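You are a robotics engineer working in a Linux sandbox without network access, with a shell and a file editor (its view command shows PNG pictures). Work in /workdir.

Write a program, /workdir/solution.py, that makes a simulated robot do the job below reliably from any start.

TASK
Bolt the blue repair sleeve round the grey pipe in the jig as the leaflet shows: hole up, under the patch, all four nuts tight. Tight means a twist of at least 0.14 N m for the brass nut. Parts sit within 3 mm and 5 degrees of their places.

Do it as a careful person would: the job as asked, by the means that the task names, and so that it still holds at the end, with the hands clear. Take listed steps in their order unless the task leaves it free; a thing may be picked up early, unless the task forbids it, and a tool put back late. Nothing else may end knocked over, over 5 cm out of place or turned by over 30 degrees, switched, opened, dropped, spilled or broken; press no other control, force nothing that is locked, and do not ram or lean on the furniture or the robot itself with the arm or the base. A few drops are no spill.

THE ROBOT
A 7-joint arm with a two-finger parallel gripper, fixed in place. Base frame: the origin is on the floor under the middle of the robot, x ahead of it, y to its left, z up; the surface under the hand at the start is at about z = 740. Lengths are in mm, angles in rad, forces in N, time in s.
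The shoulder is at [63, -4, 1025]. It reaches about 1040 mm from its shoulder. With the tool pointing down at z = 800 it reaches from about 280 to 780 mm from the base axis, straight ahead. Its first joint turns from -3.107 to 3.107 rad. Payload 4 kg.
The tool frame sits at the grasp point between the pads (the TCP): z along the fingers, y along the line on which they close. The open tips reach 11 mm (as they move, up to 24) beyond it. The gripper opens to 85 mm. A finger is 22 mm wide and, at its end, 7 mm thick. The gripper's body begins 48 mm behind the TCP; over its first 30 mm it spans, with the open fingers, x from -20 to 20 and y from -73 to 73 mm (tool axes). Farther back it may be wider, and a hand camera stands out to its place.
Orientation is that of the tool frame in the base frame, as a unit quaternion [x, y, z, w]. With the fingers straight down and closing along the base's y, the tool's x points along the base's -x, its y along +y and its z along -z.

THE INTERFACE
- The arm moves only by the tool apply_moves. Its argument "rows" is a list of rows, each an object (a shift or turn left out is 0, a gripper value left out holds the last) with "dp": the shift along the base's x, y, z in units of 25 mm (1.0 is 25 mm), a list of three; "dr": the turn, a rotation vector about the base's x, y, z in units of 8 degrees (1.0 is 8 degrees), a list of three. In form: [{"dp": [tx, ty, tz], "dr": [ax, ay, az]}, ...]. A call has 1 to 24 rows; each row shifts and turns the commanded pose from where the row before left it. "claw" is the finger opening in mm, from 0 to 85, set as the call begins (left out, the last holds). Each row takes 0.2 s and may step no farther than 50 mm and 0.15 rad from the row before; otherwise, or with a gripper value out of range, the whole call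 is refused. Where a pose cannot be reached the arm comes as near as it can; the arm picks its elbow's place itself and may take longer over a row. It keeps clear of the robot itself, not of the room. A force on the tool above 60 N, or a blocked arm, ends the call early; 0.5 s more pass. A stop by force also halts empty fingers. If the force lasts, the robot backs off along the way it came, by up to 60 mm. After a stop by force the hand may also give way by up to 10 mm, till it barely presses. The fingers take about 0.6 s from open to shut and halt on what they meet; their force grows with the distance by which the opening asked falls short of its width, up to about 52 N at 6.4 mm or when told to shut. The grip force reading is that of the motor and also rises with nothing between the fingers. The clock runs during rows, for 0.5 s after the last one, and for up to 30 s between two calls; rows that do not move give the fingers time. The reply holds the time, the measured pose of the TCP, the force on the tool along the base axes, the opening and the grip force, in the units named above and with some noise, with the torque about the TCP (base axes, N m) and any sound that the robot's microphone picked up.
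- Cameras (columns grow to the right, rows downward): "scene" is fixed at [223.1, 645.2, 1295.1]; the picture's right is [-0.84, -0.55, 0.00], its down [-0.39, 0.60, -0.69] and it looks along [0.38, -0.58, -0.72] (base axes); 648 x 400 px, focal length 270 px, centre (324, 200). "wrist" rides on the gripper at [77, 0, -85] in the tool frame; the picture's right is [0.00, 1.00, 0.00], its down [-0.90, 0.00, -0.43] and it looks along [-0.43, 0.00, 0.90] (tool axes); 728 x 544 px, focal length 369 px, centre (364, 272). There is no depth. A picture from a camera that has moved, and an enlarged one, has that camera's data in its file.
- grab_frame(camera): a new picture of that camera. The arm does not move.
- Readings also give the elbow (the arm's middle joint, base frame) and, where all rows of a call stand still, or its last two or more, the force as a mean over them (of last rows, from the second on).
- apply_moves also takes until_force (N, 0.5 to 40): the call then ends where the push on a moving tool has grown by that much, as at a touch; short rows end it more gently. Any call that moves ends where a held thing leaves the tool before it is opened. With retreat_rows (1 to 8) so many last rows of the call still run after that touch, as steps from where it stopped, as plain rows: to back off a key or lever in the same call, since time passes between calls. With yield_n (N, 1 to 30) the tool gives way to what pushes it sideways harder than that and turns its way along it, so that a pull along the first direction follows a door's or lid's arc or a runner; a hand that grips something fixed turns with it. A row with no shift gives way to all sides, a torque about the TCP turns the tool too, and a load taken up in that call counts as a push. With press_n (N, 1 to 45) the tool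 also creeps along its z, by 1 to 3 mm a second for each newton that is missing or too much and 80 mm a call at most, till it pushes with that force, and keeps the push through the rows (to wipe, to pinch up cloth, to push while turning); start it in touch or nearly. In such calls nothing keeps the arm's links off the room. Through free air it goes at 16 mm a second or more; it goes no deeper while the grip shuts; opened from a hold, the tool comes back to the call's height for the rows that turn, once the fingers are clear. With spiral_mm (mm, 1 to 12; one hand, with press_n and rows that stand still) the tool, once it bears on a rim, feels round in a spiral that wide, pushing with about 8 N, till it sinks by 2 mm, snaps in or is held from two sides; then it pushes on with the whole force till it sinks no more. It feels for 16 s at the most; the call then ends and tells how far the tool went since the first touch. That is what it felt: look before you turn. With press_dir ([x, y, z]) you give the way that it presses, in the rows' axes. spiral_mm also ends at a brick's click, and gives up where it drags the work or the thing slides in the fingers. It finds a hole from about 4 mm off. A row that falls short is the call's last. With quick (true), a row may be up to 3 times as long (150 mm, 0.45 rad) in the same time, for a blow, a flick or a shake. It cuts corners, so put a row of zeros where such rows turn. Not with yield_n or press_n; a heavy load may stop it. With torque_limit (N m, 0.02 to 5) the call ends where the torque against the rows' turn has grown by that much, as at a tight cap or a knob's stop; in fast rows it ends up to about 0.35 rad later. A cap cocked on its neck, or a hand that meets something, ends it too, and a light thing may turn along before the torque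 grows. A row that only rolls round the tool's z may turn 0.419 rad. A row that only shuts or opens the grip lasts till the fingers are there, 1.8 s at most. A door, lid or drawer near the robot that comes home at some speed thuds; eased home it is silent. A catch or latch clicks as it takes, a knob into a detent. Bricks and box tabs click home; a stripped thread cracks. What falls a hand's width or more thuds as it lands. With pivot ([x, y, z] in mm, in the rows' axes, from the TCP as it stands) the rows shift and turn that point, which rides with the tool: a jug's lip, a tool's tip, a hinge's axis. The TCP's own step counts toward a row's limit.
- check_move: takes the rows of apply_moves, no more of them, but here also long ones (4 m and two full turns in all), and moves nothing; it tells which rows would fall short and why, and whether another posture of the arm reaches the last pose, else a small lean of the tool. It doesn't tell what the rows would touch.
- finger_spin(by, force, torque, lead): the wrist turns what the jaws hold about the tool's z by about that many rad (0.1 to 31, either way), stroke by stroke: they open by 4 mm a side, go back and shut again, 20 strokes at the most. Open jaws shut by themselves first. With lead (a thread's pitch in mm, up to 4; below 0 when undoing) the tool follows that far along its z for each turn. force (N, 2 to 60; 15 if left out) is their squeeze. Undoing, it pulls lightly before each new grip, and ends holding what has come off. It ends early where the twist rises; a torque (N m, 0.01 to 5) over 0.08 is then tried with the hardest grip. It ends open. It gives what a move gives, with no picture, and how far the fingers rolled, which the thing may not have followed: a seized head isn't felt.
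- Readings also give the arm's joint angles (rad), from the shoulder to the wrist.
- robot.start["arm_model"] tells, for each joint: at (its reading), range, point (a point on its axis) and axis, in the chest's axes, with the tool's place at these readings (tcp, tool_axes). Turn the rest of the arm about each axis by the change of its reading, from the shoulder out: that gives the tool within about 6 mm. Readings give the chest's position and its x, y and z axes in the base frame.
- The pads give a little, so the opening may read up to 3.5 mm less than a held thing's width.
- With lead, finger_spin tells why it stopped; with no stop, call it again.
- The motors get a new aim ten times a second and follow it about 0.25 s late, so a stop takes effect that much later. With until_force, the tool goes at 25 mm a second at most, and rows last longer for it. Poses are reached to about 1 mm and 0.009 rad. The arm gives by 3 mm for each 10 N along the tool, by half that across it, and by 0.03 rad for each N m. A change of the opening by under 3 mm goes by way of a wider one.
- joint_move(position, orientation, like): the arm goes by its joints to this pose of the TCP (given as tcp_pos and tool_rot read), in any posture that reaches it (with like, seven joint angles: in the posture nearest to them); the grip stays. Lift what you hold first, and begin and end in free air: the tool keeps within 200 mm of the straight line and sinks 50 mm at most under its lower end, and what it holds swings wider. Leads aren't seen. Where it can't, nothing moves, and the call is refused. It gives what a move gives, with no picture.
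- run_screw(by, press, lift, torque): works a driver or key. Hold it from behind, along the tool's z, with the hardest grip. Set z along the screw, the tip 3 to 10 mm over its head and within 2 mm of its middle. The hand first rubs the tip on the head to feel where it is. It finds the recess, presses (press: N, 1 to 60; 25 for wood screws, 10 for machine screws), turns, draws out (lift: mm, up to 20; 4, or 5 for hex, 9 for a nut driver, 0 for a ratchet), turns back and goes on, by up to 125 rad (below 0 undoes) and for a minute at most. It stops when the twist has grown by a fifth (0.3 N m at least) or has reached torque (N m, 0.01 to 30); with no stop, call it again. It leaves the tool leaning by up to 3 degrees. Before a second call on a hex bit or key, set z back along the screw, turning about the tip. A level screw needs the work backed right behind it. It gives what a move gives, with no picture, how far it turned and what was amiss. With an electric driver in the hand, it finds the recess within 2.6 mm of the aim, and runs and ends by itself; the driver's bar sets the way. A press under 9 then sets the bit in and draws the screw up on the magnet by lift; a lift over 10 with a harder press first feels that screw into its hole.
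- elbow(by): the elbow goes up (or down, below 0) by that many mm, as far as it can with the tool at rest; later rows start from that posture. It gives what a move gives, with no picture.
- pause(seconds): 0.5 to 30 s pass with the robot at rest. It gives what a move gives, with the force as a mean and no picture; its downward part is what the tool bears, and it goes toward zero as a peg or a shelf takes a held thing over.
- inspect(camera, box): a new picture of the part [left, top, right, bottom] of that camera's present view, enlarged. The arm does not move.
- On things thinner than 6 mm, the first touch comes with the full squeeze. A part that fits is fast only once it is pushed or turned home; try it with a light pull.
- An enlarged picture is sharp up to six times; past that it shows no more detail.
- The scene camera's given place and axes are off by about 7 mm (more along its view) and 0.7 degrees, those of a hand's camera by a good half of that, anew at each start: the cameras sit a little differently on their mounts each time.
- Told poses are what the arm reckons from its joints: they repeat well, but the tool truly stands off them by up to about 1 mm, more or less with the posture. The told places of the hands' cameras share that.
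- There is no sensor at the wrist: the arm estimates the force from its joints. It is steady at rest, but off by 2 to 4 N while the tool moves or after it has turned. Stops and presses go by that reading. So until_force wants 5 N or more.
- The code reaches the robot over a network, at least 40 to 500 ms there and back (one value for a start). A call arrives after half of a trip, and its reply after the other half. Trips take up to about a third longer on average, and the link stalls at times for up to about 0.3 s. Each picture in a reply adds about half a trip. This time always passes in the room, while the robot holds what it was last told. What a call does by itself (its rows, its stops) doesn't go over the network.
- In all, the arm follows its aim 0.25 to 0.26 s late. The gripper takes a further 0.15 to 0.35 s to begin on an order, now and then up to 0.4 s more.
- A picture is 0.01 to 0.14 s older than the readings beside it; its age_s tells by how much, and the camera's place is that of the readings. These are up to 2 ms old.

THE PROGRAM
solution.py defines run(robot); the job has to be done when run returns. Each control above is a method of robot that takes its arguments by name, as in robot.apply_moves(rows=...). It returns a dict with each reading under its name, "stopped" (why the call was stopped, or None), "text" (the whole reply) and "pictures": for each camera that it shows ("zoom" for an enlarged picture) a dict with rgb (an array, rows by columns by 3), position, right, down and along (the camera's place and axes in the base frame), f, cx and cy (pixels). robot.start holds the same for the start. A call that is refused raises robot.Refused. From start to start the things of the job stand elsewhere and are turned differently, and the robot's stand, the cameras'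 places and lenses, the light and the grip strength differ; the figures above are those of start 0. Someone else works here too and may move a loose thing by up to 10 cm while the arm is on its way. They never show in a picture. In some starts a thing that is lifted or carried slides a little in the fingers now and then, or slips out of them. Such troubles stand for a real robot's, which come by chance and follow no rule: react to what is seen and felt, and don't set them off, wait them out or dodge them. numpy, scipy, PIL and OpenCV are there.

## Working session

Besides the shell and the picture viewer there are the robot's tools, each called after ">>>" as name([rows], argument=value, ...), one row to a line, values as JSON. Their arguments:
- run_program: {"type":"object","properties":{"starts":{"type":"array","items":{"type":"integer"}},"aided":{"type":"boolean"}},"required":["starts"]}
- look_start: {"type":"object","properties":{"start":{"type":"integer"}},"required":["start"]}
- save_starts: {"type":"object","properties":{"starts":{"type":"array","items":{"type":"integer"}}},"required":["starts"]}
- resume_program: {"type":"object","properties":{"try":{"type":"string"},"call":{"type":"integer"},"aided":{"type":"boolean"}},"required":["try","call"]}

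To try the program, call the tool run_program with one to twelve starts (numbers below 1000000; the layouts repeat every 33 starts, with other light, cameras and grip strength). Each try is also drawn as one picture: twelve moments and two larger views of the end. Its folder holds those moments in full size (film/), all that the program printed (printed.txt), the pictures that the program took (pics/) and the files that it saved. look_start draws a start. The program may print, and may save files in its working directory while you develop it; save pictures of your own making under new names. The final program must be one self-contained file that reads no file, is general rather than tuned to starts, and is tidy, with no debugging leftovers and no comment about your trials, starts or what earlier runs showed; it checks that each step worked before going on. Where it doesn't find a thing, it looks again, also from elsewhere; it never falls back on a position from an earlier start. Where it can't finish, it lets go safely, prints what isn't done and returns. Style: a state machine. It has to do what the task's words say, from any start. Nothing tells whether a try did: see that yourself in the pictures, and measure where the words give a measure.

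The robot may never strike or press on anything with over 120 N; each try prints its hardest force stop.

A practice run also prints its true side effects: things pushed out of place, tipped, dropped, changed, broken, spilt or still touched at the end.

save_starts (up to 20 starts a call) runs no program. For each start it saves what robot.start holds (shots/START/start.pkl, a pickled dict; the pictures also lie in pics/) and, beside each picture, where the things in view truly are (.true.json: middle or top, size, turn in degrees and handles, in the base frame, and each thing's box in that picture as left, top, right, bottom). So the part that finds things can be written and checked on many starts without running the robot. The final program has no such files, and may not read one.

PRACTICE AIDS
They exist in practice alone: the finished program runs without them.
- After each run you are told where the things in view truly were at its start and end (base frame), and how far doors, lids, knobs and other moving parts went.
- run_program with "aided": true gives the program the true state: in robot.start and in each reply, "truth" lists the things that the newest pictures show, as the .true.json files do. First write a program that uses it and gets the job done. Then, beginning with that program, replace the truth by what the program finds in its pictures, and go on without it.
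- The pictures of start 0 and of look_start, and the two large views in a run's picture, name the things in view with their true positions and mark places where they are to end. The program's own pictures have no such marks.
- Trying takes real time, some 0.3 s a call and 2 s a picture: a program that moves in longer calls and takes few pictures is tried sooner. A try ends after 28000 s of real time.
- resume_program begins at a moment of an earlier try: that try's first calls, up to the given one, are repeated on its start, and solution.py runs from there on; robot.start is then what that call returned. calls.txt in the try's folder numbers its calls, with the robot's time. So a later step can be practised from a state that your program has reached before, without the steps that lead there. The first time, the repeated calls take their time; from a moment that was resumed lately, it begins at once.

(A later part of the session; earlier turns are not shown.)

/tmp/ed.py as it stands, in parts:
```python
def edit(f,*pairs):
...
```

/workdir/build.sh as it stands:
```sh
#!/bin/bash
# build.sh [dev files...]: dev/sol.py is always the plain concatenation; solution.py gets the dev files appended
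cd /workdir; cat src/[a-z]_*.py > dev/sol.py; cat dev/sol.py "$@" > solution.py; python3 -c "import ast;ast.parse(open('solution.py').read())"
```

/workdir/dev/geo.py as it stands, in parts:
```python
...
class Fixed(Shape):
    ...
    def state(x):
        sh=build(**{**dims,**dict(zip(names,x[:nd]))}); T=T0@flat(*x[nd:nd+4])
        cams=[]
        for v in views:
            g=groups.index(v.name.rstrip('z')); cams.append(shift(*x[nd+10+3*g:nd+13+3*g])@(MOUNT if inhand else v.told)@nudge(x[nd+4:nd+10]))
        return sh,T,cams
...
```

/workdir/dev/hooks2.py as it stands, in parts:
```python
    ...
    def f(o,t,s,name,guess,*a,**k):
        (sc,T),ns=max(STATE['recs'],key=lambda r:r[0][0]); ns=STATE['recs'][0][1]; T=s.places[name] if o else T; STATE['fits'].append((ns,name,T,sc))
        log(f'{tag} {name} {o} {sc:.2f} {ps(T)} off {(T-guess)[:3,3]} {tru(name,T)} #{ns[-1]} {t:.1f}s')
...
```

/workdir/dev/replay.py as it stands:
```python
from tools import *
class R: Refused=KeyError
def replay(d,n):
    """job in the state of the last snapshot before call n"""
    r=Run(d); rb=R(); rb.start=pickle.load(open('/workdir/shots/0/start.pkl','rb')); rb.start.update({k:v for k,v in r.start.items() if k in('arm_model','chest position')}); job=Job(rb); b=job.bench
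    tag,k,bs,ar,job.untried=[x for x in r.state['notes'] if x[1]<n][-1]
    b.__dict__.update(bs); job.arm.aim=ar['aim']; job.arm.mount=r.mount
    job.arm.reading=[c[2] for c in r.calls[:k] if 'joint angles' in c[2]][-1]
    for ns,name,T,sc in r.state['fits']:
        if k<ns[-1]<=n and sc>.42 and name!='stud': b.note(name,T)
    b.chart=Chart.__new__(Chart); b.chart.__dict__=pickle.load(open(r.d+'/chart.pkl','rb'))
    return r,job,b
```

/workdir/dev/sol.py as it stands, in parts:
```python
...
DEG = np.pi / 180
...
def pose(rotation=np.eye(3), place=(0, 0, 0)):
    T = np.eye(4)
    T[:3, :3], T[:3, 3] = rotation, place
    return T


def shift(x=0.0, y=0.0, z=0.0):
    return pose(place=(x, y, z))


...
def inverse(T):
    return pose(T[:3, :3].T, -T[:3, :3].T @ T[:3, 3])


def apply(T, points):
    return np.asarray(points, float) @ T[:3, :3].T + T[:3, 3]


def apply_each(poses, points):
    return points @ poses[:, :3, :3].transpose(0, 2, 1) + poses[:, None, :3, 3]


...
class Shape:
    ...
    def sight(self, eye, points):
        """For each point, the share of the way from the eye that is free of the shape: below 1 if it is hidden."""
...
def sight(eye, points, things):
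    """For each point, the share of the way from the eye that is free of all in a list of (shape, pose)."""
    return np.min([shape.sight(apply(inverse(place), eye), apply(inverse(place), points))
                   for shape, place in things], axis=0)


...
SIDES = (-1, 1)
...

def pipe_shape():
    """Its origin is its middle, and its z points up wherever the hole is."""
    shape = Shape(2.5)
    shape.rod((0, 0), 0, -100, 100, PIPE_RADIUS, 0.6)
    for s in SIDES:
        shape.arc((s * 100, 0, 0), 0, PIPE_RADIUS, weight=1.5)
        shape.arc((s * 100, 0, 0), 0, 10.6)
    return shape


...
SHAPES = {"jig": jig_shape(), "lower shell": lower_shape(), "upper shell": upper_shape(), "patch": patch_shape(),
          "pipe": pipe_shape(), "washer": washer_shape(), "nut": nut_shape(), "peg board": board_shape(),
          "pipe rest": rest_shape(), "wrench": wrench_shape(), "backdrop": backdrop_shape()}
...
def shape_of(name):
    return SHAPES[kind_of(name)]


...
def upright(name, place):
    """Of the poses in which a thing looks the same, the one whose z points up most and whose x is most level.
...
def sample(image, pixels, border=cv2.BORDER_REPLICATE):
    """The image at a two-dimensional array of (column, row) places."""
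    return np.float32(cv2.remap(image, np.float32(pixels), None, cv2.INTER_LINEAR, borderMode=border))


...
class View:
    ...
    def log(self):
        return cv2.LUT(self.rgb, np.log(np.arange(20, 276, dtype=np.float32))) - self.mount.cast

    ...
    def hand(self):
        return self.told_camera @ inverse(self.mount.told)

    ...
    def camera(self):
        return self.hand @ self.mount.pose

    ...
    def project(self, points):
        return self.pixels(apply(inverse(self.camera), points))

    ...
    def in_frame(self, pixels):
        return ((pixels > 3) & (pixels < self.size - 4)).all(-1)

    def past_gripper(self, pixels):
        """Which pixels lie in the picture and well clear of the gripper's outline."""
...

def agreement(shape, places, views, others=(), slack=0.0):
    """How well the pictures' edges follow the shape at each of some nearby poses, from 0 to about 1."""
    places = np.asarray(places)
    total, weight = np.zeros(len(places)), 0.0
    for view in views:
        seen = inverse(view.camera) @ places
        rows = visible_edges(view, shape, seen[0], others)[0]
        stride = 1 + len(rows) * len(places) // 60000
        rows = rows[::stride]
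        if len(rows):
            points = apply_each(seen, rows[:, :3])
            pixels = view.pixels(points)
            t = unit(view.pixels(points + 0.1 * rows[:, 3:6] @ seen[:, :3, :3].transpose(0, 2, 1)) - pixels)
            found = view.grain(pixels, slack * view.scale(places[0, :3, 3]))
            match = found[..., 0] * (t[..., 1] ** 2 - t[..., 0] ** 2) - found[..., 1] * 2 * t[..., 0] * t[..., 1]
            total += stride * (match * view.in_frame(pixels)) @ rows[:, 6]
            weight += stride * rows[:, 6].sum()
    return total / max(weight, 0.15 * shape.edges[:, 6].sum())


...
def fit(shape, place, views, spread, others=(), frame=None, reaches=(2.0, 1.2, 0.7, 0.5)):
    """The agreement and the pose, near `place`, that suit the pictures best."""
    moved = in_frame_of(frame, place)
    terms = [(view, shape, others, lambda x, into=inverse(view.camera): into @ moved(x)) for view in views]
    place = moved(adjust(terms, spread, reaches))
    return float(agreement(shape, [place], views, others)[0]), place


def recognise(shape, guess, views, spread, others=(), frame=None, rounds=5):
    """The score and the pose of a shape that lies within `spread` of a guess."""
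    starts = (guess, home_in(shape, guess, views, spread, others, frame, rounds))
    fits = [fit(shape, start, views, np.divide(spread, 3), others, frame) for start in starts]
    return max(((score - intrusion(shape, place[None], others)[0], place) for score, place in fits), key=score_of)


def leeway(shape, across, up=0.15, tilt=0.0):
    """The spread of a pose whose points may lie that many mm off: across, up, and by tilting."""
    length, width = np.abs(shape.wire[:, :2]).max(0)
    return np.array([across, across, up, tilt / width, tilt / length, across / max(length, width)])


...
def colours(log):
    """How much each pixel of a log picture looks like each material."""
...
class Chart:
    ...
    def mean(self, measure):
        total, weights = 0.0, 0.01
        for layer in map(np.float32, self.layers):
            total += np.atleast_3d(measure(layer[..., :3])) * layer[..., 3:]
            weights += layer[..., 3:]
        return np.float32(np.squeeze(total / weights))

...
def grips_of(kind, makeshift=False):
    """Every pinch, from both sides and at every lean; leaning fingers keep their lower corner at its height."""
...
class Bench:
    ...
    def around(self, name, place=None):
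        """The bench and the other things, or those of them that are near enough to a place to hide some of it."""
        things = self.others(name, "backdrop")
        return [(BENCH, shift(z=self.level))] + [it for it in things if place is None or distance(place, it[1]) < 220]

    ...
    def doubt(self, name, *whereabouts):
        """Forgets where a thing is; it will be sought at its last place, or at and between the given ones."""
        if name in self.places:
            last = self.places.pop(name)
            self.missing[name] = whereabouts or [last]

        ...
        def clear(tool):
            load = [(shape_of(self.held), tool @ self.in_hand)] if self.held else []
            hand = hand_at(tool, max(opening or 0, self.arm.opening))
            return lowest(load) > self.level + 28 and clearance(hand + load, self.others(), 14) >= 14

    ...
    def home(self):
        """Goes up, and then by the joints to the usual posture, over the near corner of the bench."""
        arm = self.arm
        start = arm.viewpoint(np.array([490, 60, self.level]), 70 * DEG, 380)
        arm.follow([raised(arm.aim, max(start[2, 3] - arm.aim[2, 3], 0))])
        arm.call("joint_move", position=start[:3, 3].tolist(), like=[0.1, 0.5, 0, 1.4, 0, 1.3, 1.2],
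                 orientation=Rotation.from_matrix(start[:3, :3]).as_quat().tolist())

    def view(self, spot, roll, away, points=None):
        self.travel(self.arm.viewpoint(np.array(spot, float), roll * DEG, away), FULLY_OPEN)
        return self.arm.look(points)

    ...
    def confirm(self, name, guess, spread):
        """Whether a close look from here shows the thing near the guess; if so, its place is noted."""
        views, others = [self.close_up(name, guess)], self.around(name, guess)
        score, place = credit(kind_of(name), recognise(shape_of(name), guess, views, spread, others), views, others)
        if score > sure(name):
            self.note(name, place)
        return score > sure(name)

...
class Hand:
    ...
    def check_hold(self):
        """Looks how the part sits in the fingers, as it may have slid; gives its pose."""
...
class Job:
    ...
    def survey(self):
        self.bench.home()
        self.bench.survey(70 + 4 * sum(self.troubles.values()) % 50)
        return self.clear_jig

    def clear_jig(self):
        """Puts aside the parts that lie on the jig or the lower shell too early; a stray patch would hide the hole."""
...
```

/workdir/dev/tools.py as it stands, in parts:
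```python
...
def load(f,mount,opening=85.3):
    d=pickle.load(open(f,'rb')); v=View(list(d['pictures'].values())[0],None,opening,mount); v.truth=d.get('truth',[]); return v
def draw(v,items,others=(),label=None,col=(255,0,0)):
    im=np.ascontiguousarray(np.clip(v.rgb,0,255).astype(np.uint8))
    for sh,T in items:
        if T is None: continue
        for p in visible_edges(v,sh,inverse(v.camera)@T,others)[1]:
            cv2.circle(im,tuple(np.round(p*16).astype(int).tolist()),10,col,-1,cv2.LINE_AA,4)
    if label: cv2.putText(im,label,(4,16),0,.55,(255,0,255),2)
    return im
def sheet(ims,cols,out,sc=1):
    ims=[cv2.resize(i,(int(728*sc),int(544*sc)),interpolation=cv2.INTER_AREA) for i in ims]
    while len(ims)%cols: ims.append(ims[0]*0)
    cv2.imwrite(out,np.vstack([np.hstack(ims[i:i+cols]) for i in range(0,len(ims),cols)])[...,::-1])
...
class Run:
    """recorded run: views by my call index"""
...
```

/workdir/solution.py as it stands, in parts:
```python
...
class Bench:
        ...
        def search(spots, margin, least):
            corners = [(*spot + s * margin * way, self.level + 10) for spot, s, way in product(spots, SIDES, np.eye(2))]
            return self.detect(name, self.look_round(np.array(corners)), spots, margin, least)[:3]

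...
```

```bash
cd /workdir/dev; export OMP_NUM_THREADS=1 OPENBLAS_NUM_THREADS=1; cat > t_95.py <<'E'
from replay import *
ims=[]
for n,name in ((94,'pipe'),(101,'pipe'),(113,'pipe'),(583,'jig'),(598,'jig'),(603,'pipe')):
    r=Run('023_start95'); v=r.view(n); f=[f for f in r.state['fits'] if f[0][-1]==n and f[1]==name]
    T=f[-1][2] if f else None
    ims.append(draw(v,[(SHAPES[name],T)],label='%d %s'%(n,name)))
sheet(ims,3,'/workdir/pics/m.png',.7)
for n in (537,551,556,561,565,573,583,588,596,598,603,611,619,622,637,660,682,687):
    c=[x[2] for x in r.calls[:n] if 'joint angles' in x[2]][-1]; p=list(r.calls[n-1][2]['pictures'].values())[0] if r.calls[n-1][2].get('pictures') else {}
    print(n,np.array(c['joint angles']),np.array(c['tcp_pos']),p.get('age_s'))
E
timeout 300 python3 t_95.py
```

```text
537 [ 0.3   1.11 -0.17  0.64  0.16  1.4   1.18] [705.1 231.6 848.3] 0.109
551 [ 0.29  1.11 -0.18  0.64  0.16  1.4   1.18] [704.8 232.3 848.7] 0.106
556 [ 0.45  1.23 -0.16  0.38  0.16  1.48  1.06] [705.  334.3 847.3] 0.101
561 [ 0.4   1.1   0.21  0.67 -0.19  1.39 -1.83] [705.1 228.9 847.6] 0.098
565 [ 0.56  1.14  0.24  0.58 -0.18  1.35 -2.  ] [697.8 333.3 846.4] 0.083
573 [ 0.56  1.15  0.24  0.56 -0.18  1.36 -2.  ] [698.5 333.7 843.6] 0.095
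583 [ 0.29  1.13 -0.2   0.62  0.19  1.41  1.17] [706.2 233.2 847.6] 0.094
588 [ 0.28  1.11 -0.2   0.65  0.19  1.38  1.16] [706.  230.1 845.2] 0.111
596 [ 0.27  1.04 -0.2   0.82  0.2   1.23  1.14] [702.1 224.2 839.8] 0.103
598 [ 0.29  1.12 -0.2   0.63  0.19  1.4   1.16] [706.2 233.2 848.1] 0.085
603 [ 0.28  1.11 -0.2   0.65  0.19  1.39  1.17] [705.4 226.3 845.2] 0.1
611 [ 0.53  1.15  0.17  0.55 -0.12  1.37 -2.01] [698.9 331.1 846.6] 0.111
619 [ 0.51  1.23  0.16  0.38 -0.13  1.49 -2.01] [703.8 333.6 845.9] 0.082
622 [ 0.28  1.13 -0.25  0.61  0.23  1.42  1.16] [706.5 231.8 847.6] 0.111
637 [ 0.28  1.13 -0.25  0.61  0.22  1.42  1.15] [705.6 232.9 847.5] 0.101
660 [ 0.37  1.1   0.11  0.66 -0.1   1.38 -1.87] [705.  227.3 847.1] 0.096
682 [ 0.26  1.14 -0.31  0.61  0.28  1.42  1.14] [705.9 232.7 847.6] 0.087
687 [ 0.43  1.24 -0.29  0.36  0.28  1.5   1.04] [704.8 335.1 847.9] 0.102
```

View /workdir/pics/m.png

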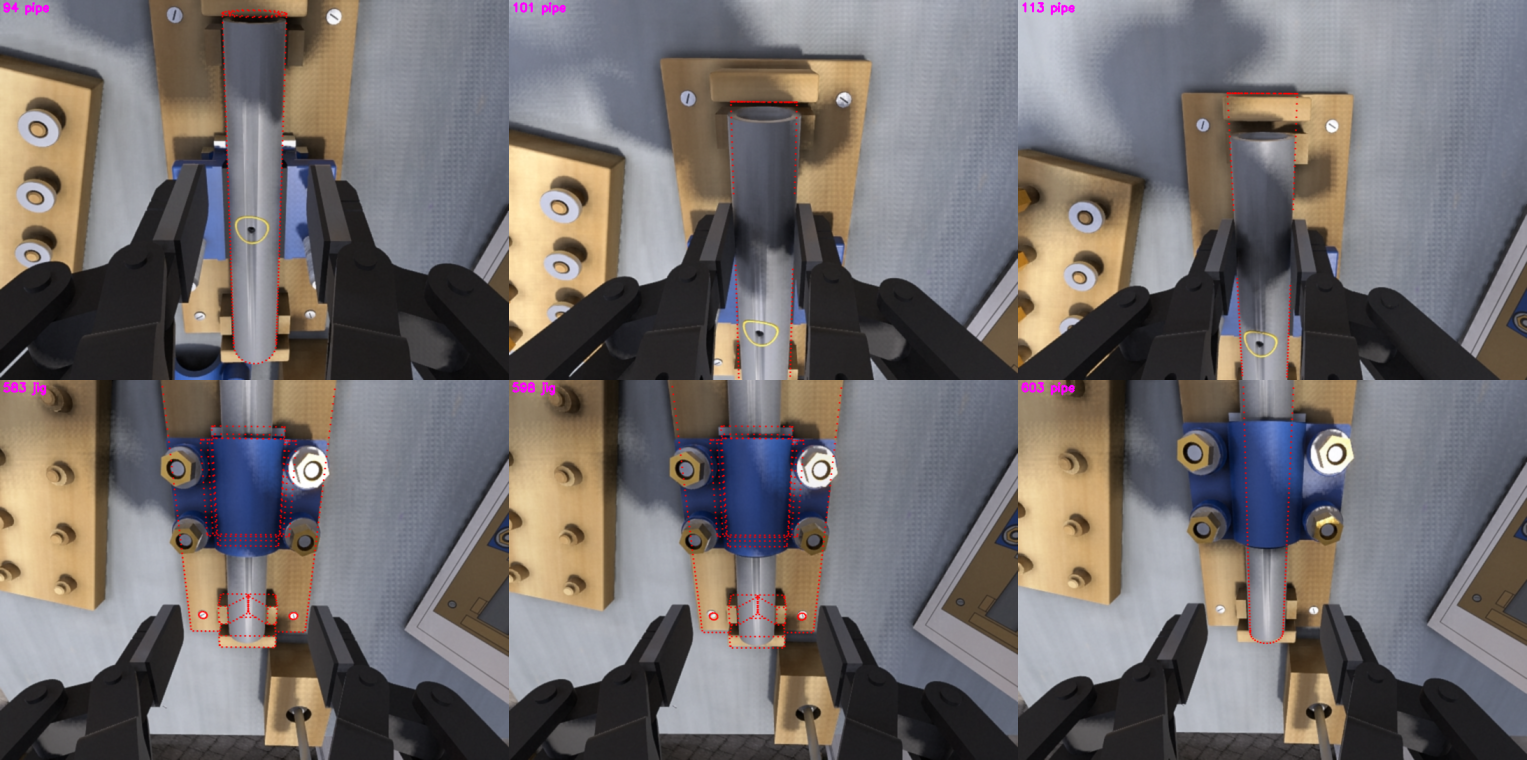

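```bash
cd /workdir/dev; export OMP_NUM_THREADS=1 OPENBLAS_NUM_THREADS=1; cat > t_95.py <<'E'
from replay import *
r=Run('023_start95')
for n0 in (551,583,598,622,637,660,682,687,691):
    v0=r.view(n0); _,job,b=replay('023_start95',n0-1)
    s=''
    for n in range(n0+1,n0+4):
        if n in r.files:
            D=inverse(v0.told_camera)@r.view(n).told_camera; s+=' %s %s'%(D[:3,3],Rotation.from_matrix(D[:3,:3]).as_rotvec()/DEG)
    J=b.places['jig']; sc,T=recognise(SHAPES['jig'],J,[v0],(3,3,3,.02,.02,.03),b.around('jig',J)); D=inverse(J)@T
    g=v0.gripper; sg,G=fit(g,v0.hand,[v0],(1,1,1,.01,.01,.01)); G=inverse(v0.hand)@G
    print(n0,'jig %.2f'%sc,D[:3,3],Rotation.from_matrix(D[:3,:3]).as_rotvec()/DEG,'grip %.2f'%sg,G[:3,3],'|',s[:90])
for n in (582,597,621,636,659):
    print(n,r.calls[n-1][0],len(r.calls[n-1][1]['rows']),[np.round(np.r_[x.get('dp',[0]*3),x.get('dr',[0]*3)],2).tolist() for x in r.calls[n-1][1]['rows'][-3:]],r.calls[n-1][2]['text'][:0])
E
timeout 300 python3 t_95.py; sed -n 1,170p ../src/d_arm.py
```

```text
551 jig 0.64 [ 0.24 -0.42 -0.11] [-0.15 -0.16  0.02] grip 0.76 [-0.21 -0.07  0.4 ] |  [-0.   -0.17  0.36] [-0.   -0.02 -0.01] [-0.   -0.17  0.36] [-0.   -0.01 -0.01] [-0.   -0
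583 jig 0.55 [ 0.6  -0.21  0.17] [ 0.   -0.07 -0.12] grip 0.74 [-0.19 -0.08  0.35] |  [-0.1   0.08 -0.4 ] [0.01 0.03 0.  ] [ 0.    0.13 -0.49] [0.01 0.04 0.01] [ 0.    0.13 -0
598 jig 0.37 [-0.36 -0.32 -1.17] [ 0.05 -0.35  0.33] grip 0.74 [ 0.08 -0.06 -0.09] |  [0. 0. 0.] [ 0.01  0.   -0.01] [0. 0. 0.] [ 0.01  0.01 -0.01] [0. 0. 0.] [ 0.01  0.01 -0.
622 jig 0.39 [ 0.88 -0.52 -0.16] [-0.06 -0.08  0.13] grip 0.74 [-0.22 -0.07  0.42] |  [ 0.   -0.   -0.22] [0.01 0.02 0.01] [-0.    0.08 -0.4 ] [0.02 0.03 0.02] [-0.    0.08 -0
637 jig 0.34 [-0.08 -0.66 -0.83] [ 0.03 -0.25  0.2 ] grip 0.74 [ 0.05 -0.06 -0.04] |  [-0.    0.04 -0.31] [0.02 0.03 0.  ] [ 0.1   0.08 -0.4 ] [0.02 0.04 0.01] [ 0.1   0.08 -0
660 jig 0.29 [ 0.5  -0.43 -0.06] [-0.07  0.37 -0.22] grip 0.68 [ 0.13 -0.02 -0.55] |  [-0.    0.09 -0.18] [ 0.01 -0.02 -0.01] [ 0.1   0.13 -0.27] [ 0.01 -0.02 -0.01]
682 jig 0.35 [ 0.24 -0.62 -0.51] [-0.01 -0.23  0.24] grip 0.73 [-0.1  -0.08  0.2 ] |  [-0.   -0.   -0.22] [0.02 0.03 0.01] [-0.    0.04 -0.31] [0.02 0.03 0.01] [-0.    0.04 -0
687 jig 0.26 [-0.48 -0.22  0.08] [ 0.01 -0.28  0.67] grip 0.77 [-0.1  -0.08  0.14] |  [ 0.    0.13 -0.05] [ 0. -0.  0.]
691 jig 0.34 [ 0.32 -0.56 -0.59] [-0.04 -0.19  0.18] grip 0.75 [-0.1  -0.07  0.18] |  [-0.1   0.04 -0.31] [0.01 0.01 0.01] [-0.    0.08 -0.4 ] [0.01 0.02 0.01] [-0.    0.08 -0
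582 apply_moves 5 [[0.0, 0.0, -0.86, -0.0, 0.0, 0.01], [0.0, 0.0, -0.86, -0.0, 0.0, -0.0], [0, 0, 0, 0, 0, 0]] 
597 apply_moves 6 [[0.0, 0.0, -0.87, -0.0, 0.0, 0.04], [0.0, 0.0, -0.87, -0.0, -0.0, -0.0], [0, 0, 0, 0, 0, 0]] 
621 apply_moves 7 [[0.0, 0.0, -0.87, -0.0, 0.0, 0.04], [0.0, 0.0, -0.87, -0.0, -0.0, -0.0], [0, 0, 0, 0, 0, 0]] 
636 apply_moves 6 [[0.0, 0.0, -0.87, -0.0, 0.0, 0.04], [0.0, 0.0, -0.87, -0.0, -0.0, -0.0], [0, 0, 0, 0, 0, 0]] 
659 apply_moves 8 [[0.0, 0.0, -0.87, -0.0, 0.0, 0.03], [0.0, 0.0, -0.87, -0.0, -0.0, -0.0], [0, 0, 0, 0, 0, 0]] 


# ---------------------------------------------------------------- the arm

MOST_BEND = 1.95


class Trouble(Exception):
    """A step did not work."""


class Stuck(Trouble):
    """A step did not work, and is not likely to the next time."""


def pointing(heading, lean=(0, 0, 0), place=(0, 0, 0)):
    """A tool pose: fingers down and the camera toward the heading, then turned by the rotation vector `lean`."""
    return shift(*place) @ turn(lean) @ turn(heading * Z) @ turn(np.pi * X)


def lean_of(tool):
    return swing(-Z, tool[:3, 2])


def heading_of(tool):
    return yaw_of(turn(-lean_of(tool)) @ tool)


class Arm:
    """Moves the tool, and takes the wrist camera's pictures. Poses are those that the pictures go by."""

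    def __init__(self, robot):
        self.robot = robot
        self.reading = robot.start
        self.mount = Mount()
        self.bias = np.zeros(3)
        self.aim = self.tool
        model = robot.start["arm_model"]
        column, shoulder, _, elbow, _, wrist, _ = np.array(model["point"])
        self.shoulder = np.add(robot.start["chest position"], [*column[:2], shoulder[2]])
        links = np.diff([shoulder, elbow, wrist, model["tcp"]], axis=0)
        self.upper_arm, self.forearm, self.hand = np.linalg.norm(links, axis=1)

    @property
    def tool(self):
        return pose(Rotation.from_quat(self.reading["tool_rot"]).as_matrix(), self.reading["tcp_pos"] + self.bias)

    @property
    def opening(self):
        return float(np.clip(self.reading["gripper_width"], 0, 86))

    @property
    def joints(self):
        return self.reading["joint angles"]

    def register(self, views):
        """Learns, from views in two headings, how the camera's told poses go with the tool's."""
        slopes = np.vstack([np.c_[np.eye(3), view.told_tool[:3, :3]] for view in views])
        offsets = np.concatenate([(view.hand - view.told_tool)[:3, 3] for view in views])
        in_room, on_tool = np.linalg.lstsq(slopes, offsets, rcond=0.2)[0].reshape(2, 3)
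        self.bias, self.aim = self.bias + in_room, shift(*in_room) @ self.aim
        self.mount.told = self.mount.pose = shift(*on_tool) @ self.mount.told

    def to_wrist(self, tool):
        return tool[:3, 3] - self.hand * tool[:3, 2] - self.shoulder

    def wrist(self, tool):
        """The angles of the last three joints at a pose, with the elbow up."""
        way = self.to_wrist(tool)
        span, hinge = np.linalg.norm(way), unit(np.cross(Z, way))
        bend = np.arccos(min((span ** 2 + self.forearm ** 2 - self.upper_arm ** 2) / (2 * span * self.forearm), 1))
        forearm = unit(apply(turn(bend * hinge), way))
        axes = np.array([np.cross(hinge, forearm), hinge, forearm]) @ tool[:3, :3]
        return np.arctan2(axes[1, 2], axes[0, 2]), np.arccos(axes[2, 2]), np.arctan2(axes[2, 1], axes[2, 0])

    def roll(self, tool=None):
        """The angle of the last joint at a pose, or at the present one."""
        if tool is None:
            return self.joints[6] + wrap(self.roll(self.aim) - self.joints[6])
        return self.wrist(tool)[2]

    def spans(self, tool, spare=9.0):
        return np.linalg.norm(self.to_wrist(tool)) < self.upper_arm + self.forearm - spare

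    def reaches(self, tool):
        """Whether the arm gets there with some way to spare, and with its wrist so bent that it cannot flip over."""
        way, (twist, bend, roll) = self.to_wrist(tool), self.wrist(tool)
        return (self.spans(tool, 8) and self.spans(raised(tool, 20), 5) and np.hypot(*way[:2]) > 250
                and abs(twist) < 1.3 and 0.35 < bend < MOST_BEND and abs(roll) < 162 * DEG)

    def within_reach(self, tool, pivot=None):
        """The pose, leant toward the robot about the pivot as far as it takes to reach it."""
        pivot = tool[:3, 3] if pivot is None else pivot
        axis = unit(np.cross(pivot - self.shoulder, Z))
        leant = (about(pivot, lean * DEG * axis) @ tool for lean in range(50))
        return next((it for it in leant if self.spans(it) and self.wrist(it)[1] < MOST_BEND), tool)

    def viewpoint(self, target, roll, away):
        """The tool pose that shows the target, clear of the fingers, from that far away."""
        tool = pointing(roll + np.arctan2(*(target - self.shoulder)[1::-1]))
        sight = self.mount.pose[:3, 3] + away * apply(turn(-15 * DEG * Y), Z)
        return self.within_reach(shift(*(target - apply(tool, sight))) @ tool, target)

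    def call(self, control, **arguments):
        """Runs a control that moves the arm its own way."""
        self.reading = getattr(self.robot, control)(**arguments)
        self.aim = self.tool
        return self.reading

    def follow(self, poses, step=40.0, rest=0, **options):
        """Goes straight from pose to pose, `step` mm a row at most; tells whether nothing stopped it."""
        rows, last = [], self.aim
        for target in poses:
            way, twist = target[:3, 3] - last[:3, 3], turn_between(last, target)
            count = int(max(np.linalg.norm(way) / step, np.linalg.norm(twist) / 0.14)) + 1
            rows += [{"dp": (way / count / 25).tolist(), "dr": (twist / count / (8 * DEG)).tolist()}] * count
            last = target
        rows += [{}] * rest
        for first in range(0, len(rows), 24):
            self.call("apply_moves", rows=rows[first:first + 24], **options)
            if self.reading["stopped"] or "out of reach" in self.reading["text"]:
                return False
        self.aim = last
        return True

    def move(self, *poses, **options):
        if not self.follow(poses, **options):
            raise Trouble(f"the arm stopped ({self.reading['stopped'] or 'out of reach'})")

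    def claw(self, opening):
        self.follow([], rest=3, claw=float(np.clip(opening, 0, FULLY_OPEN)))

    def look(self, points=None, margin=8.0):
        """A picture; with points, the part round them enlarged."""
        if points is None:
            picture = self.robot.grab_frame(camera="wrist")["pictures"]["wrist"]
        else:
            whole = self.robot.start["pictures"]["wrist"]
            size = np.array(whole["rgb"].shape[1::-1])
            seen = apply(inverse(self.tool @ self.mount.pose), points)
            depth = np.maximum(seen[:, 2:], 30)
            pixels = np.vstack([(seen[:, :2] + s * margin) / depth for s in SIDES]) * whole["f"] + size / 2
            half = size * np.clip((np.ptp(pixels, axis=0) / size).max(), 1 / 6, 1) / 2
            middle = np.clip((pixels.min(0) + pixels.max(0)) / 2, half, size - half)
            box = np.r_[middle - half, middle + half].round().astype(int).tolist()
            picture = self.robot.inspect(camera="wrist", box=box)["pictures"]["zoom"]
        return View(picture, self.tool, self.opening, self.mount)

    def sweep(self, target, height, step):
        """The poses of a way to above the target, no lower than the height, with the last joint within its range."""
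        ends = [np.r_[T[:2, 3], max(T[2, 3], height), lean_of(T), roll]
                for T, roll in ((self.aim, self.roll()), (target, self.roll(target)))]
        change = ends[1] - ends[0]
        rows = np.linspace(*ends, int(max(np.linalg.norm(change[:3]) / step, np.linalg.norm(change[3:]) / 0.13)) + 2)
        return [self.within_reach(pointing(roll - self.roll(pointing(0, lean, place)), lean, place))
                for place, lean, roll in zip(rows[:, :3], rows[:, 3:6], rows[:, 6])]

    def fly(self, poses, **options):
        """A move through free air; at its end the elbow is up, and the aim is drawn toward the measured pose."""
        self.move(*poses, rest=1, **options)
        if abs(self.joints[2]) > 0.5:
            aim = self.aim
            self.call("elbow", by=200)
            self.move(aim, rest=1)
        way, twist = (self.tool - self.aim)[:3, 3], turn_between(self.aim, self.tool)
        self.aim = shift(*0.3 * way) @ about(self.aim[:3, 3], 0.3 * twist) @ self.aim

    def feel(self, target, force):
        """Goes slowly to the target, or until something is in the way."""
        self.follow([target], step=5, until_force=force)
```

```bash
cd /workdir/dev; export OMP_NUM_THREADS=1 OPENBLAS_NUM_THREADS=1; cat > t_orth.py <<'E'
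from tools import *
for d in sorted(glob.glob('/workdir/runs/0[12]*/state.pkl')):
    st=pickle.load(open(d,'rb')); w={}
    for ns,name,T,sc in st['fits']:
        w[name]=max(w.get(name,0),np.abs(T[:3,:3].T@T[:3,:3]-np.eye(3)).max())
    w={k:'%.0e'%v for k,v in w.items() if v>1e-6}
    if w: print(d.split('/')[-2],w)
st=pickle.load(open('/workdir/runs/023_start95/state.pkl','rb'))
print([(ns[-1],'%.0e'%np.abs(T[:3,:3].T@T[:3,:3]-np.eye(3)).max()) for ns,name,T,sc in st['fits'] if name=='jig'][8:22])
E
timeout 500 python3 t_orth.py; grep -n "^def upright" -A22 ../src/*.py; sed -n 20,110p ../src/a_geometry.py
```

```text
014_start172 {'nut 2': '1e-05'}
023_start191 {'pipe': '7e-06'}
023_start341 {'pipe': '2e-06'}
023_start56 {'pipe': '1e-06'}
023_start60 {'pipe': '8e-04', 'jig': '3e-04'}
023_start95 {'pipe': '4e-01', 'patch': '8e-05', 'jig': '6e-02'}
[(238, '1e-08'), (252, '4e-08'), (266, '3e-07'), (280, '1e-06'), (294, '9e-06'), (536, '8e-05'), (551, '3e-04'), (556, '8e-04'), (561, '7e-03'), (583, '2e-02'), (598, '6e-02'), (622, '6e-02'), (637, '6e-02'), (660, '6e-02')]
../src/b_parts.py:189:def upright(name, place):
../src/b_parts.py-190-    """Of the poses in which a thing looks the same, the one whose z points up most and whose x is most level.
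../src/b_parts.py-191-
../src/b_parts.py-192-    The pictures do not show a slight tilt of a small part well, so that is taken away.
../src/b_parts.py-193-    """
../src/b_parts.py-194-    roll = np.arctan2(-place[2, 1], place[2, 2])
../src/b_parts.py-195-    if name == "pipe" or name == "patch" and abs(roll) < 12 * DEG:
../src/b_parts.py-196-        return place @ turn(roll * X)
../src/b_parts.py-197-    step = {"washer": 15, "nut": 60}.get(kind_of(name))
../src/b_parts.py-198-    if step is None:
../src/b_parts.py-199-        return place
../src/b_parts.py-200-    alike = [place @ turn(flip * X) @ turn(yaw * DEG * Z) for flip in (0, np.pi) for yaw in range(0, 180, step)]
../src/b_parts.py-201-    place = max(alike, key=lambda T: T[2, 2] - abs(T[2, 0]))
../src/b_parts.py-202-    tilt = min((swing(axis, Z) for axis in (place[:3, 2], place[:3, 1], -place[:3, 1])), key=np.linalg.norm)
../src/b_parts.py-203-    return about(place[:3, 3], tilt) @ place if np.linalg.norm(tilt) < 10 * DEG else place
../src/b_parts.py-204-
../src/b_parts.py-205-
../src/b_parts.py-206-# ---------------------------------------------------------------- the gripper, in the tool frame
../src/b_parts.py-207-
../src/b_parts.py-208-FULLY_OPEN = 85.0
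../src/b_parts.py-209-CAMERA_TILT = np.arcsin(0.4301)
../src/b_parts.py-210-NOMINAL_MOUNT = shift(76.9, 0, -84.7) @ turn(-CAMERA_TILT * Y) @ turn(np.pi / 2 * Z)
../src/b_parts.py-211-
DEG = np.pi / 180
X, Y, Z = np.eye(3)


# ---------------------------------------------------------------- poses

def unit(v):
    v = np.asarray(v, float)
    return v / (np.linalg.norm(v, axis=-1, keepdims=True) + 1e-12)


def wrap(angle, period=2 * np.pi):
    return (angle + period / 2) % period - period / 2


def pose(rotation=np.eye(3), place=(0, 0, 0)):
    T = np.eye(4)
    T[:3, :3], T[:3, 3] = rotation, place
    return T


def shift(x=0.0, y=0.0, z=0.0):
    return pose(place=(x, y, z))


def turn(vector):
    return pose(cv2.Rodrigues(np.array(vector, float))[0])


def flat(x, y, z, yaw):
    return shift(x, y, z) @ turn(yaw * Z)


def nudge(six):
    """The pose of a shift (first three numbers) and a turn (last three); for rows of six, one pose each."""
    six = np.asarray(six, float)
    T = np.tile(np.eye(4), (*six.shape[:-1], 1, 1))
    T[..., :3, :3], T[..., :3, 3] = Rotation.from_rotvec(six[..., 3:6]).as_matrix(), six[..., :3]
    return T


def inverse(T):
    return pose(T[:3, :3].T, -T[:3, :3].T @ T[:3, 3])


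def apply(T, points):
    return np.asarray(points, float) @ T[:3, :3].T + T[:3, 3]


def apply_each(poses, points):
    return points @ poses[:, :3, :3].transpose(0, 2, 1) + poses[:, None, :3, 3]


def turn_between(A, B):
    """The rotation vector, in base axes, that turns pose A into pose B."""
    return Rotation.from_matrix(B[:3, :3] @ A[:3, :3].T).as_rotvec()


def raised(place, height):
    return shift(z=height) @ place


def about(point, vector):
    """A turn by the rotation vector about a line through the point."""
    return shift(*point) @ turn(vector) @ shift(*-np.asarray(point))


def yaw_of(T):
    return np.arctan2(T[1, 0], T[0, 0])


def angle_between(a, b):
    return np.arccos(np.clip(unit(a) @ unit(b), -1, 1))


def swing(a, b):
    """The shortest rotation vector that takes direction a to direction b."""
    return unit(np.cross(a, b)) * angle_between(a, b)


def distance(A, B):
    return np.linalg.norm(A[:3, 3] - B[:3, 3])


def sideways(A, B):
    return np.linalg.norm(A[:2, 3] - B[:2, 3])


# ---------------------------------------------------------------- shapes

class Shape:
```

```bash
cd /workdir/dev; export OMP_NUM_THREADS=1 OPENBLAS_NUM_THREADS=1; python3 - <<'E'
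from ed import edit
edit('a_geometry.py','    return pose(T[:3, :3].T, -T[:3, :3].T @ T[:3, 3])','    return np.linalg.inv(T)')
E
cd ..; cat src/[a-z]_*.py > dev/sol.py; cd dev; cat > t_pend.py <<'E'
from tools import *
import re
out=[];tot=Counter();bad=Counter()
for d in sorted(glob.glob('/workdir/runs/01[5-9]*/log.txt')+glob.glob('/workdir/runs/02*/log.txt')):
    L=open(d).read(); m=re.findall(r'^CAL \[([^\]]*)\]',L,re.M)
    if not m: continue
    J=np.array(m[-1].split(),float); bias=J-[round((J[0]-5)/50)*50+5,round((J[1]-30)/50)*50+30,740]; s=''
    for l in L.split('\n'):
        m=re.match(r'(HOLD|CONFIRM) pipe (?:True )?.*?\[(\d+\.\d [-\d.]+ [\d.]+)\] yaw ([-\d.]+) tilt ([\d.]+).*truth (\[[^]]*\]).*#(\d+)',l)
        if m and 'False' not in l:
            e=(np.array(m[2].split(),float)-bias-eval(m[5]))@[np.cos(float(m[3])*DEG),np.sin(float(m[3])*DEG),0]
            if '023_start95' in d and int(m[6])>560: continue
            tot[m[1]]+=1
            out.append((d.split('/')[-2],int(m[6]),m[1],e,np.array(eval(m[5]))+bias))
            if abs(e)>2: bad[m[1]]+=1; s+=' %s%s:%.1f'%(m[1][0],m[6],e)
    if s: print(d.split('/')[-2],s[:200])
print(tot,bad); pickle.dump(out,open('/tmp/pend.pkl','wb'))
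E
python3 t_pend.py
```

```text
018_start277  H173:4.0 H175:2.9 H178:4.4
022_start224  C342:2.1
022_start95  C197:3.3
023_start95  C94:-2.5 C96:-2.3 H101:-3.0 H103:-4.9 H106:-5.3 H108:-5.8 H111:-6.0 H113:-16.8 H116:-16.4 H118:-16.4 H121:-19.2 C124:-19.0 C127:15.6 C130:15.9 C138:13.3 C141:15.1 C144:15.5 C152:12.7 C155:16.9 C158:1
Counter({'CONFIRM': 848, 'HOLD': 198}) Counter({'CONFIRM': 23, 'HOLD': 12})
```

```bash
cd /workdir/dev; export OMP_NUM_THREADS=1 OPENBLAS_NUM_THREADS=1; grep -n "def inverse" -A1 sol.py; cat > t_pend2.py <<'E'
from replay import *
from itertools import groupby
out=pickle.load(open('/tmp/pend.pkl','rb')); R=[]
for d,g in groupby(out,lambda o:o[0]):
    r=Run(d); F={f[0][-1]:f for f in r.state['fits'] if f[1]=='pipe'}
    shell=min([f[0][-1] for f in r.state['fits'] if f[1].startswith('washer')]+[1e9]) if not d.startswith('022') else 0
    for _,n,kind,e,tr in g:
        if n not in F: continue
        v=r.view(n); T=upright('pipe',F[n][2]); ends=[]
        for s in SIDES:
            P=apply(T,list(product(s*np.arange(93,99.1,1),(-7,-3,3,7),[12]))); px=v.project(P); ok=v.past_gripper(px)
            c=colours(np.repeat(sample(v.log,px[None]),2,0)); ends.append(c['wood'][0,ok].mean() if ok.mean()>.5 else 0)
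        R.append((d,n,kind,e,F[n][3],max(ends),n>shell))
pickle.dump(R,open('/tmp/pend2.pkl','wb'))
good=[x for x in R if abs(x[3])<=2]
print('wood good',np.percentile([x[5] for x in good],[50,90,99,100]),[(x[0],x[1],round(x[5],2)) for x in good if x[5]>.3][:20])
print('score good, before washers',np.percentile([x[4] for x in good if not x[6] and x[2]=='CONFIRM'],[0,1,5,50]),'after',np.percentile([x[4] for x in good if x[6]],[0,1,5,50]))
print('bad',[(x[1],round(x[3]),round(float(x[4]),2),round(float(x[5]),2)) for x in R if abs(x[3])>2])
E
timeout 550 python3 t_pend2.py
```

```text
61:def inverse(T):
62-    return np.linalg.inv(T)
wood good [0.   0.   0.01 0.06] []
score good, before washers [0.4  0.47 0.56 0.68] after [0.5  0.52 0.54 0.65]
bad [(173, 4, 0.72, 0.07), (175, 3, 0.69, 0.01), (178, 4, 0.8, 0.31), (342, 2, 0.55, 0.01), (197, 3, 0.45, 0.0), (94, -3, 0.62, 0.08), (96, -2, 0.63, 0.08), (101, -3, 0.64, 0.12), (103, -5, 0.64, 0.36), (106, -5, 0.64, 0.4), (108, -6, 0.67, 0.53), (111, -6, 0.66, 0.55), (113, -17, 0.73, 1.0), (116, -16, 0.71, 1.0), (118, -16, 0.71, 1.0), (121, -19, 0.69, 0.99), (124, -19, 0.51, 1.0), (127, 16, 0.43, 0.0), (130, 16, 0.42, 0.0), (138, 13, 0.44, 0.0), (141, 15, 0.4, 0.0), (144, 16, 0.37, 0.0), (152, 13, 0.43, 0.0), (155, 17, 0.42, 0.0), (158, 12, 0.39, 0.0), (166, 9, 0.43, 0.0), (169, 14, 0.41, 0.0), (172, 11, 0.39, 0.0), (180, 8, 0.41, 0.0), (183, 12, 0.39, 0.0), (186, 10, 0.4, 0.0), (194, 5, 0.41, 0.0), (197, 8, 0.38, 0.0), (200, 3, 0.38, 0.0), (211, 2, 0.37, 0.0)]
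```

```bash
cd /workdir/dev; export OMP_NUM_THREADS=1 OPENBLAS_NUM_THREADS=1; cp -r ../src /tmp/src_v11a; cp sol.py /tmp/sol_v11a.py; python3 - <<'E'
from ed import edit
edit('c_vision.py','''def agreement(shape, places, views, others=(), slack=0.0):''','''def overshoot(pipes, view, others):
    """For each of some poses of the pipe, the share of its ends that shows wood; the jig has edges much like them."""
    points = apply_each(pipes, PIPE_ENDS)
    pixels, free = view.project(points), sight(view.camera[:3, 3], points[0], others) == 1
    return np.mean(colours(sample(view.log, pixels))["wood"] * view.in_frame(pixels) * free, axis=1)


def agreement(shape, places, views, others=(), slack=0.0):''',
'''            total += stride * (match * view.in_frame(pixels)) @ rows[:, 6]
''','''            if shape is SHAPES["pipe"]:
                match -= overshoot(places, view, others)[:, None]
            total += stride * (match * view.in_frame(pixels)) @ rows[:, 6]
''')
edit('b_parts.py','''def pipe_shape():''','''PIPE_ENDS = np.array([(x, 11 * np.sin(k), 11 * np.cos(k)) for x in (-99, -97, 97, 99) for k in np.arange(-3, 3, 0.5)])


def pipe_shape():''')
edit('h_job.py','''            self.bench.home()
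        self.bench.doubt(name)
''','''            self.bench.home()
        if not self.untried:
            return self.true_up
        self.bench.doubt(name)
''')
E
cd ..; cat src/[a-z]_*.py > dev/sol.py; cd dev; cat > t_pend3.py <<'E'
from replay import *
from itertools import groupby
out=pickle.load(open('/tmp/pend.pkl','rb')); R=[]
for d,g in groupby(out,lambda o:o[0]):
    r=Run(d); F={f[0][-1]:f for f in r.state['fits'] if f[1]=='pipe'}; oth=[(shape_of(k),T) for k,T in r.state['places'].items() if k in('jig','pipe rest','peg board')]
    for _,n,kind,e,tr in g:
        if n in F: R.append((d,n,kind,e,overshoot(F[n][2][None],r.view(n),oth)[0]))
good=[x for x in R if abs(x[3])<=2]
print('good',np.percentile([x[4] for x in good],[50,90,99,100]).round(3),[(x[0],x[1],round(float(x[4]),2)) for x in good if x[4]>.04][:20])
print('bad',[(x[1],round(x[3]),round(float(x[4]),2)) for x in R if abs(x[3])>2][:18])
E
timeout 550 python3 t_pend3.py & cat > t_pend4.py <<'E'
from replay import *
out=pickle.load(open('/tmp/pend.pkl','rb'))
for d,ns in (('023_start95',(94,96,101,103,106,108,111,113,116,121,124)),('018_start277',(173,175,178))):
  for n in ns:
    o=[o for o in out if o[:2]==(d,n)][0]; r,job,b=replay(d,n); v=r.view(n); b.close_up=lambda *a:v; T=[f for f in r.state['fits'] if f[1]=='pipe' and f[0][-1]==n][0][2]; res=[]; t0=time.time()
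    for start in (T,T@shift(-o[3]*np.sign(1))):
        if o[2]=='HOLD':
            job.arm.reading=[c[2] for c in r.calls[:n] if 'joint angles' in c[2]][-1]; b.held='pipe'; b.in_hand=inverse(v.hand)@start; job.hand.grip=grips_of('pipe')[0]
            try: P=job.hand.check_hold()
            except Trouble: res.append('trouble'); continue
        else:
            if not b.confirm('pipe',start,leeway(SHAPES['pipe'],3,.3,.2)): res.append('no'); continue
            P=b.places['pipe']
        res.append((P[:3,3]-o[4]).round(1))
    print(d,n,o[2],round(o[3],1),res,'%.1fs'%(time.time()-t0))
E
timeout 550 python3 t_pend4.py; wait
```

```text
023_start95 94 CONFIRM -2.5 [array([-0.1,  0.1,  0.1]), array([-0.1,  0. ,  0. ])] 0.8s
023_start95 96 CONFIRM -2.3 [array([ 0. , -0.2,  0. ]), array([ 0. , -0.1,  0.3])] 0.7s
023_start95 101 HOLD -3.0 [array([-0.2,  0.9,  2.7]), array([-0.2,  1.1,  4. ])] 2.6s
023_start95 103 HOLD -4.9 [array([-0.2,  0.5,  4.2]), array([0.5, 0.6, 1.5])] 1.4s
023_start95 106 HOLD -5.3 [array([-0.3,  1. ,  0.6]), array([-0.4, -2.4, -0.3])] 1.8s
023_start95 108 HOLD -5.8 [array([-0.3,  1. ,  2. ]), array([ 0.1,  0.9, -1.1])] 1.6s
023_start95 111 HOLD -6.0 [array([-0.7,  0.3,  5.5]), array([-0.1,  0.1, -0.3])] 1.8s
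023_start95 113 HOLD -16.8 [array([-0.3, 20.2, -0.8]), array([-0.4,  1. , -1.7])] 1.6s
023_start95 116 HOLD -16.4 [array([-0.7, 22.8,  0.5]), array([-0.5,  0.1, -0. ])] 1.7s
023_start95 121 HOLD -19.2 ['trouble', array([ 0.3,  0. , -1. ])] 1.9s
023_start95 124 CONFIRM -19.0 ['no', array([-0.7, -0.7, -7.7])] 0.7s
018_start277 173 HOLD 4.0 [array([ 0.9, -4.1, 14.1]), array([ 0.7, -3.7, 12.3])] 1.5s
018_start277 175 HOLD 2.9 [array([ 0.2, -2.9, 10.6]), array([-0.7, -2.4,  7.8])] 1.4s
018_start277 178 HOLD 4.4 [array([0.9, 0.1, 3.9]), array([ 0.5, -0.1,  1.3])] 1.7s
good [0.   0.02 0.07 0.12] [('015_start200', 175, 0.05), ('015_start206', 155, 0.07), ('015_start206', 160, 0.04), ('015_start206', 165, 0.05), ('015_start211', 183, 0.07), ('015_start211', 186, 0.04), ('015_start218', 204, 0.08), ('018_start264', 171, 0.06), ('018_start265', 204, 0.07), ('018_start275', 177, 0.06), ('019_start298', 93, 0.05), ('019_start300', 87, 0.06), ('019_start300', 90, 0.05), ('019_start307', 128, 0.07), ('021_start61', 92, 0.05), ('021_start62', 89, 0.06), ('021_start62', 92, 0.1), ('022_start191', 315, 0.06), ('022_start224', 213, 0.04), ('022_start224', 303, 0.05)]
bad [(173, 4, 0.1), (175, 3, 0.1), (178, 4, 0.39), (342, 2, 0.12), (197, 3, 0.14), (94, -3, 0.2), (96, -2, 0.23), (101, -3, 0.21), (103, -5, 0.44), (106, -5, 0.47), (108, -6, 0.47), (111, -6, 0.46), (113, -17, 0.5), (116, -16, 0.5), (118, -16, 0.5), (121, -19, 0.47), (124, -19, 0.5), (127, 16, 0.0)]
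```

```bash
cd /workdir/dev; export OMP_NUM_THREADS=1 OPENBLAS_NUM_THREADS=1; cat > t_pend5.py <<'E'
from replay import *
import sol, replay as rp
cv2.setNumThreads(1)
if sys.argv[1]=='old': sol.overshoot=lambda p,v,o: np.zeros(len(p))
_R={}; _Run=rp.Run
def cached(d):
    if d not in _R: _R.clear(); _R[d]=_Run(d)
    return _R[d]
rp.Run=cached
out=pickle.load(open('/tmp/pend.pkl','rb')); R=[]; rng=np.random.default_rng(1)
for k,o in enumerate(out):
    d,n=o[:2]
    if abs(o[3])>2.6 or (o[2]=='CONFIRM' and k%2): continue
    r,job,b=rp.replay(d,n); b.places=dict(b.places); F=[f for f in r.state['fits'] if f[1]=='pipe' and f[0][-1]==n]
    if not F: continue
    v=r.view(n); b.close_up=lambda *a:v; T=F[0][2]; start=T@shift(rng.uniform(-1.5,1.5))
    if o[2]=='HOLD':
        job.arm.reading=[c[2] for c in r.calls[:n] if 'joint angles' in c[2]][-1]; b.held='pipe'; b.in_hand=inverse(v.hand)@start; job.hand.grip=grips_of('pipe')[0]
        try: P=job.hand.check_hold()
        except Trouble: print('trouble',d,n); continue
    else:
        b.held=None
        if not b.confirm('pipe',start,leeway(SHAPES['pipe'],3,.3,.2)): print('no',d,n); continue
        P=b.places['pipe']
    e=P[:3,3]-o[4]; R.append((d,n,o[2],e@T[:3,0],e[2]))
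for kind in ('HOLD','CONFIRM'):
    E=np.abs([x[3:] for x in R if x[2]==kind]); print(sys.argv[1],kind,len(E),'along',np.percentile(E[:,0],[50,90,99,100]),'z',np.percentile(E[:,1],[50,90,99,100]))
print([(x[0][-7:],x[1],round(x[3],1),round(x[4],1)) for x in R if abs(x[3])>2 or abs(x[4])>3])
E
timeout 570 python3 t_pend5.py old > o1.txt & timeout 570 python3 t_pend5.py new > o2.txt; wait; cat o1.txt o2.txt | sed 's/np.float64//g'
```

```text
old HOLD 186 along [0.36 0.81 1.4  4.51] z [ 0.56  1.6   4.14 12.16]
old CONFIRM 414 along [0.53 1.22 2.06 2.65] z [0.32 0.76 1.09 6.88]
[('tart201', 177, (0.0), (-3.0)), ('tart208', 156, (-0.4), (-4.4)), ('tart269', 161, (-1.0), (-3.6)), ('tart272', 259, (0.1), (-3.8)), ('tart272', 262, (0.8), (-3.2)), ('tart277', 167, (-0.0), (-3.2)), ('start62', 83, (1.0), (-3.2)), ('start92', 85, (-0.8), (-4.1)), ('tart224', 342, (2.1), (0.6)), ('start88', 191, (2.7), (0.5)), ('start95', 93, (-4.5), (12.2)), ('tart341', 101, (-2.2), (0.9)), ('start95', 94, (-2.5), (0.3)), ('start95', 211, (2.2), (-6.9))]
new HOLD 186 along [0.38 0.82 1.4  2.47] z [0.55 1.56 3.73 4.09]
new CONFIRM 414 along [0.52 1.2  1.81 2.18] z [0.32 0.76 1.07 6.88]
[('tart200', 167, (-0.5), (-3.7)), ('tart208', 156, (0.8), (-3.4)), ('tart269', 161, (-1.0), (-3.6)), ('tart272', 259, (0.1), (-3.8)), ('tart272', 262, (0.8), (-3.2)), ('tart277', 167, (-0.0), (-3.2)), ('start62', 83, (1.0), (-3.2)), ('start62', 89, (2.5), (0.1)), ('start92', 85, (-0.8), (-4.1)), ('start95', 211, (2.2), (-6.9))]
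```

```bash
cd /workdir; ./build.sh; rm -rf /tmp/src_v11; cp -r src /tmp/src_v11; cp solution.py /tmp/solution_v11.py; awk 'length>120' solution.py; python3 - <<'E'
import ast,re
s=open('solution.py').read(); t=ast.parse(s)
names=set()
for n in ast.walk(t):
    if isinstance(n,(ast.FunctionDef,ast.ClassDef)): names.add(n.name)
    elif isinstance(n,ast.Name) and isinstance(n.ctx,ast.Store): names.add(n.id)
    elif isinstance(n,ast.Attribute) and isinstance(n.ctx,ast.Store): names.add(n.attr)
    elif isinstance(n,ast.alias): names.add(n.asname or n.name)
print([n for n in names if len(re.findall(r'\b'+n+r'\b',s))<2])
print([l for l in s.split('\n') if re.search(r'open\(|truth|pickle|trial run|debug',l)])
E
head -20 solution.py; wc -l solution.py
```

```text
[]
[]
"""Bolts the repair sleeve round the pipe in the jig.

Every thing is modelled by its edges, which are fitted to the wrist camera's pictures; grips are planned against the
same models. The class Job, at the end, is the state machine:

    survey -> clear_jig -> lower_shell -> pipe -> hole_up -> patch -> upper_shell -> washers -> nuts -> tighten
           -> true_up <-> centre_patch -> finish

A step that does not work leads to recover, and from there back to the work or, if it keeps failing, to give_up.
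"""
from collections import Counter, namedtuple
from contextlib import suppress
from functools import cached_property, lru_cache
from itertools import dropwhile, product

import cv2
import numpy as np
from scipy.spatial.transform import Rotation

DEG = np.pi / 180
2211 solution.py
```

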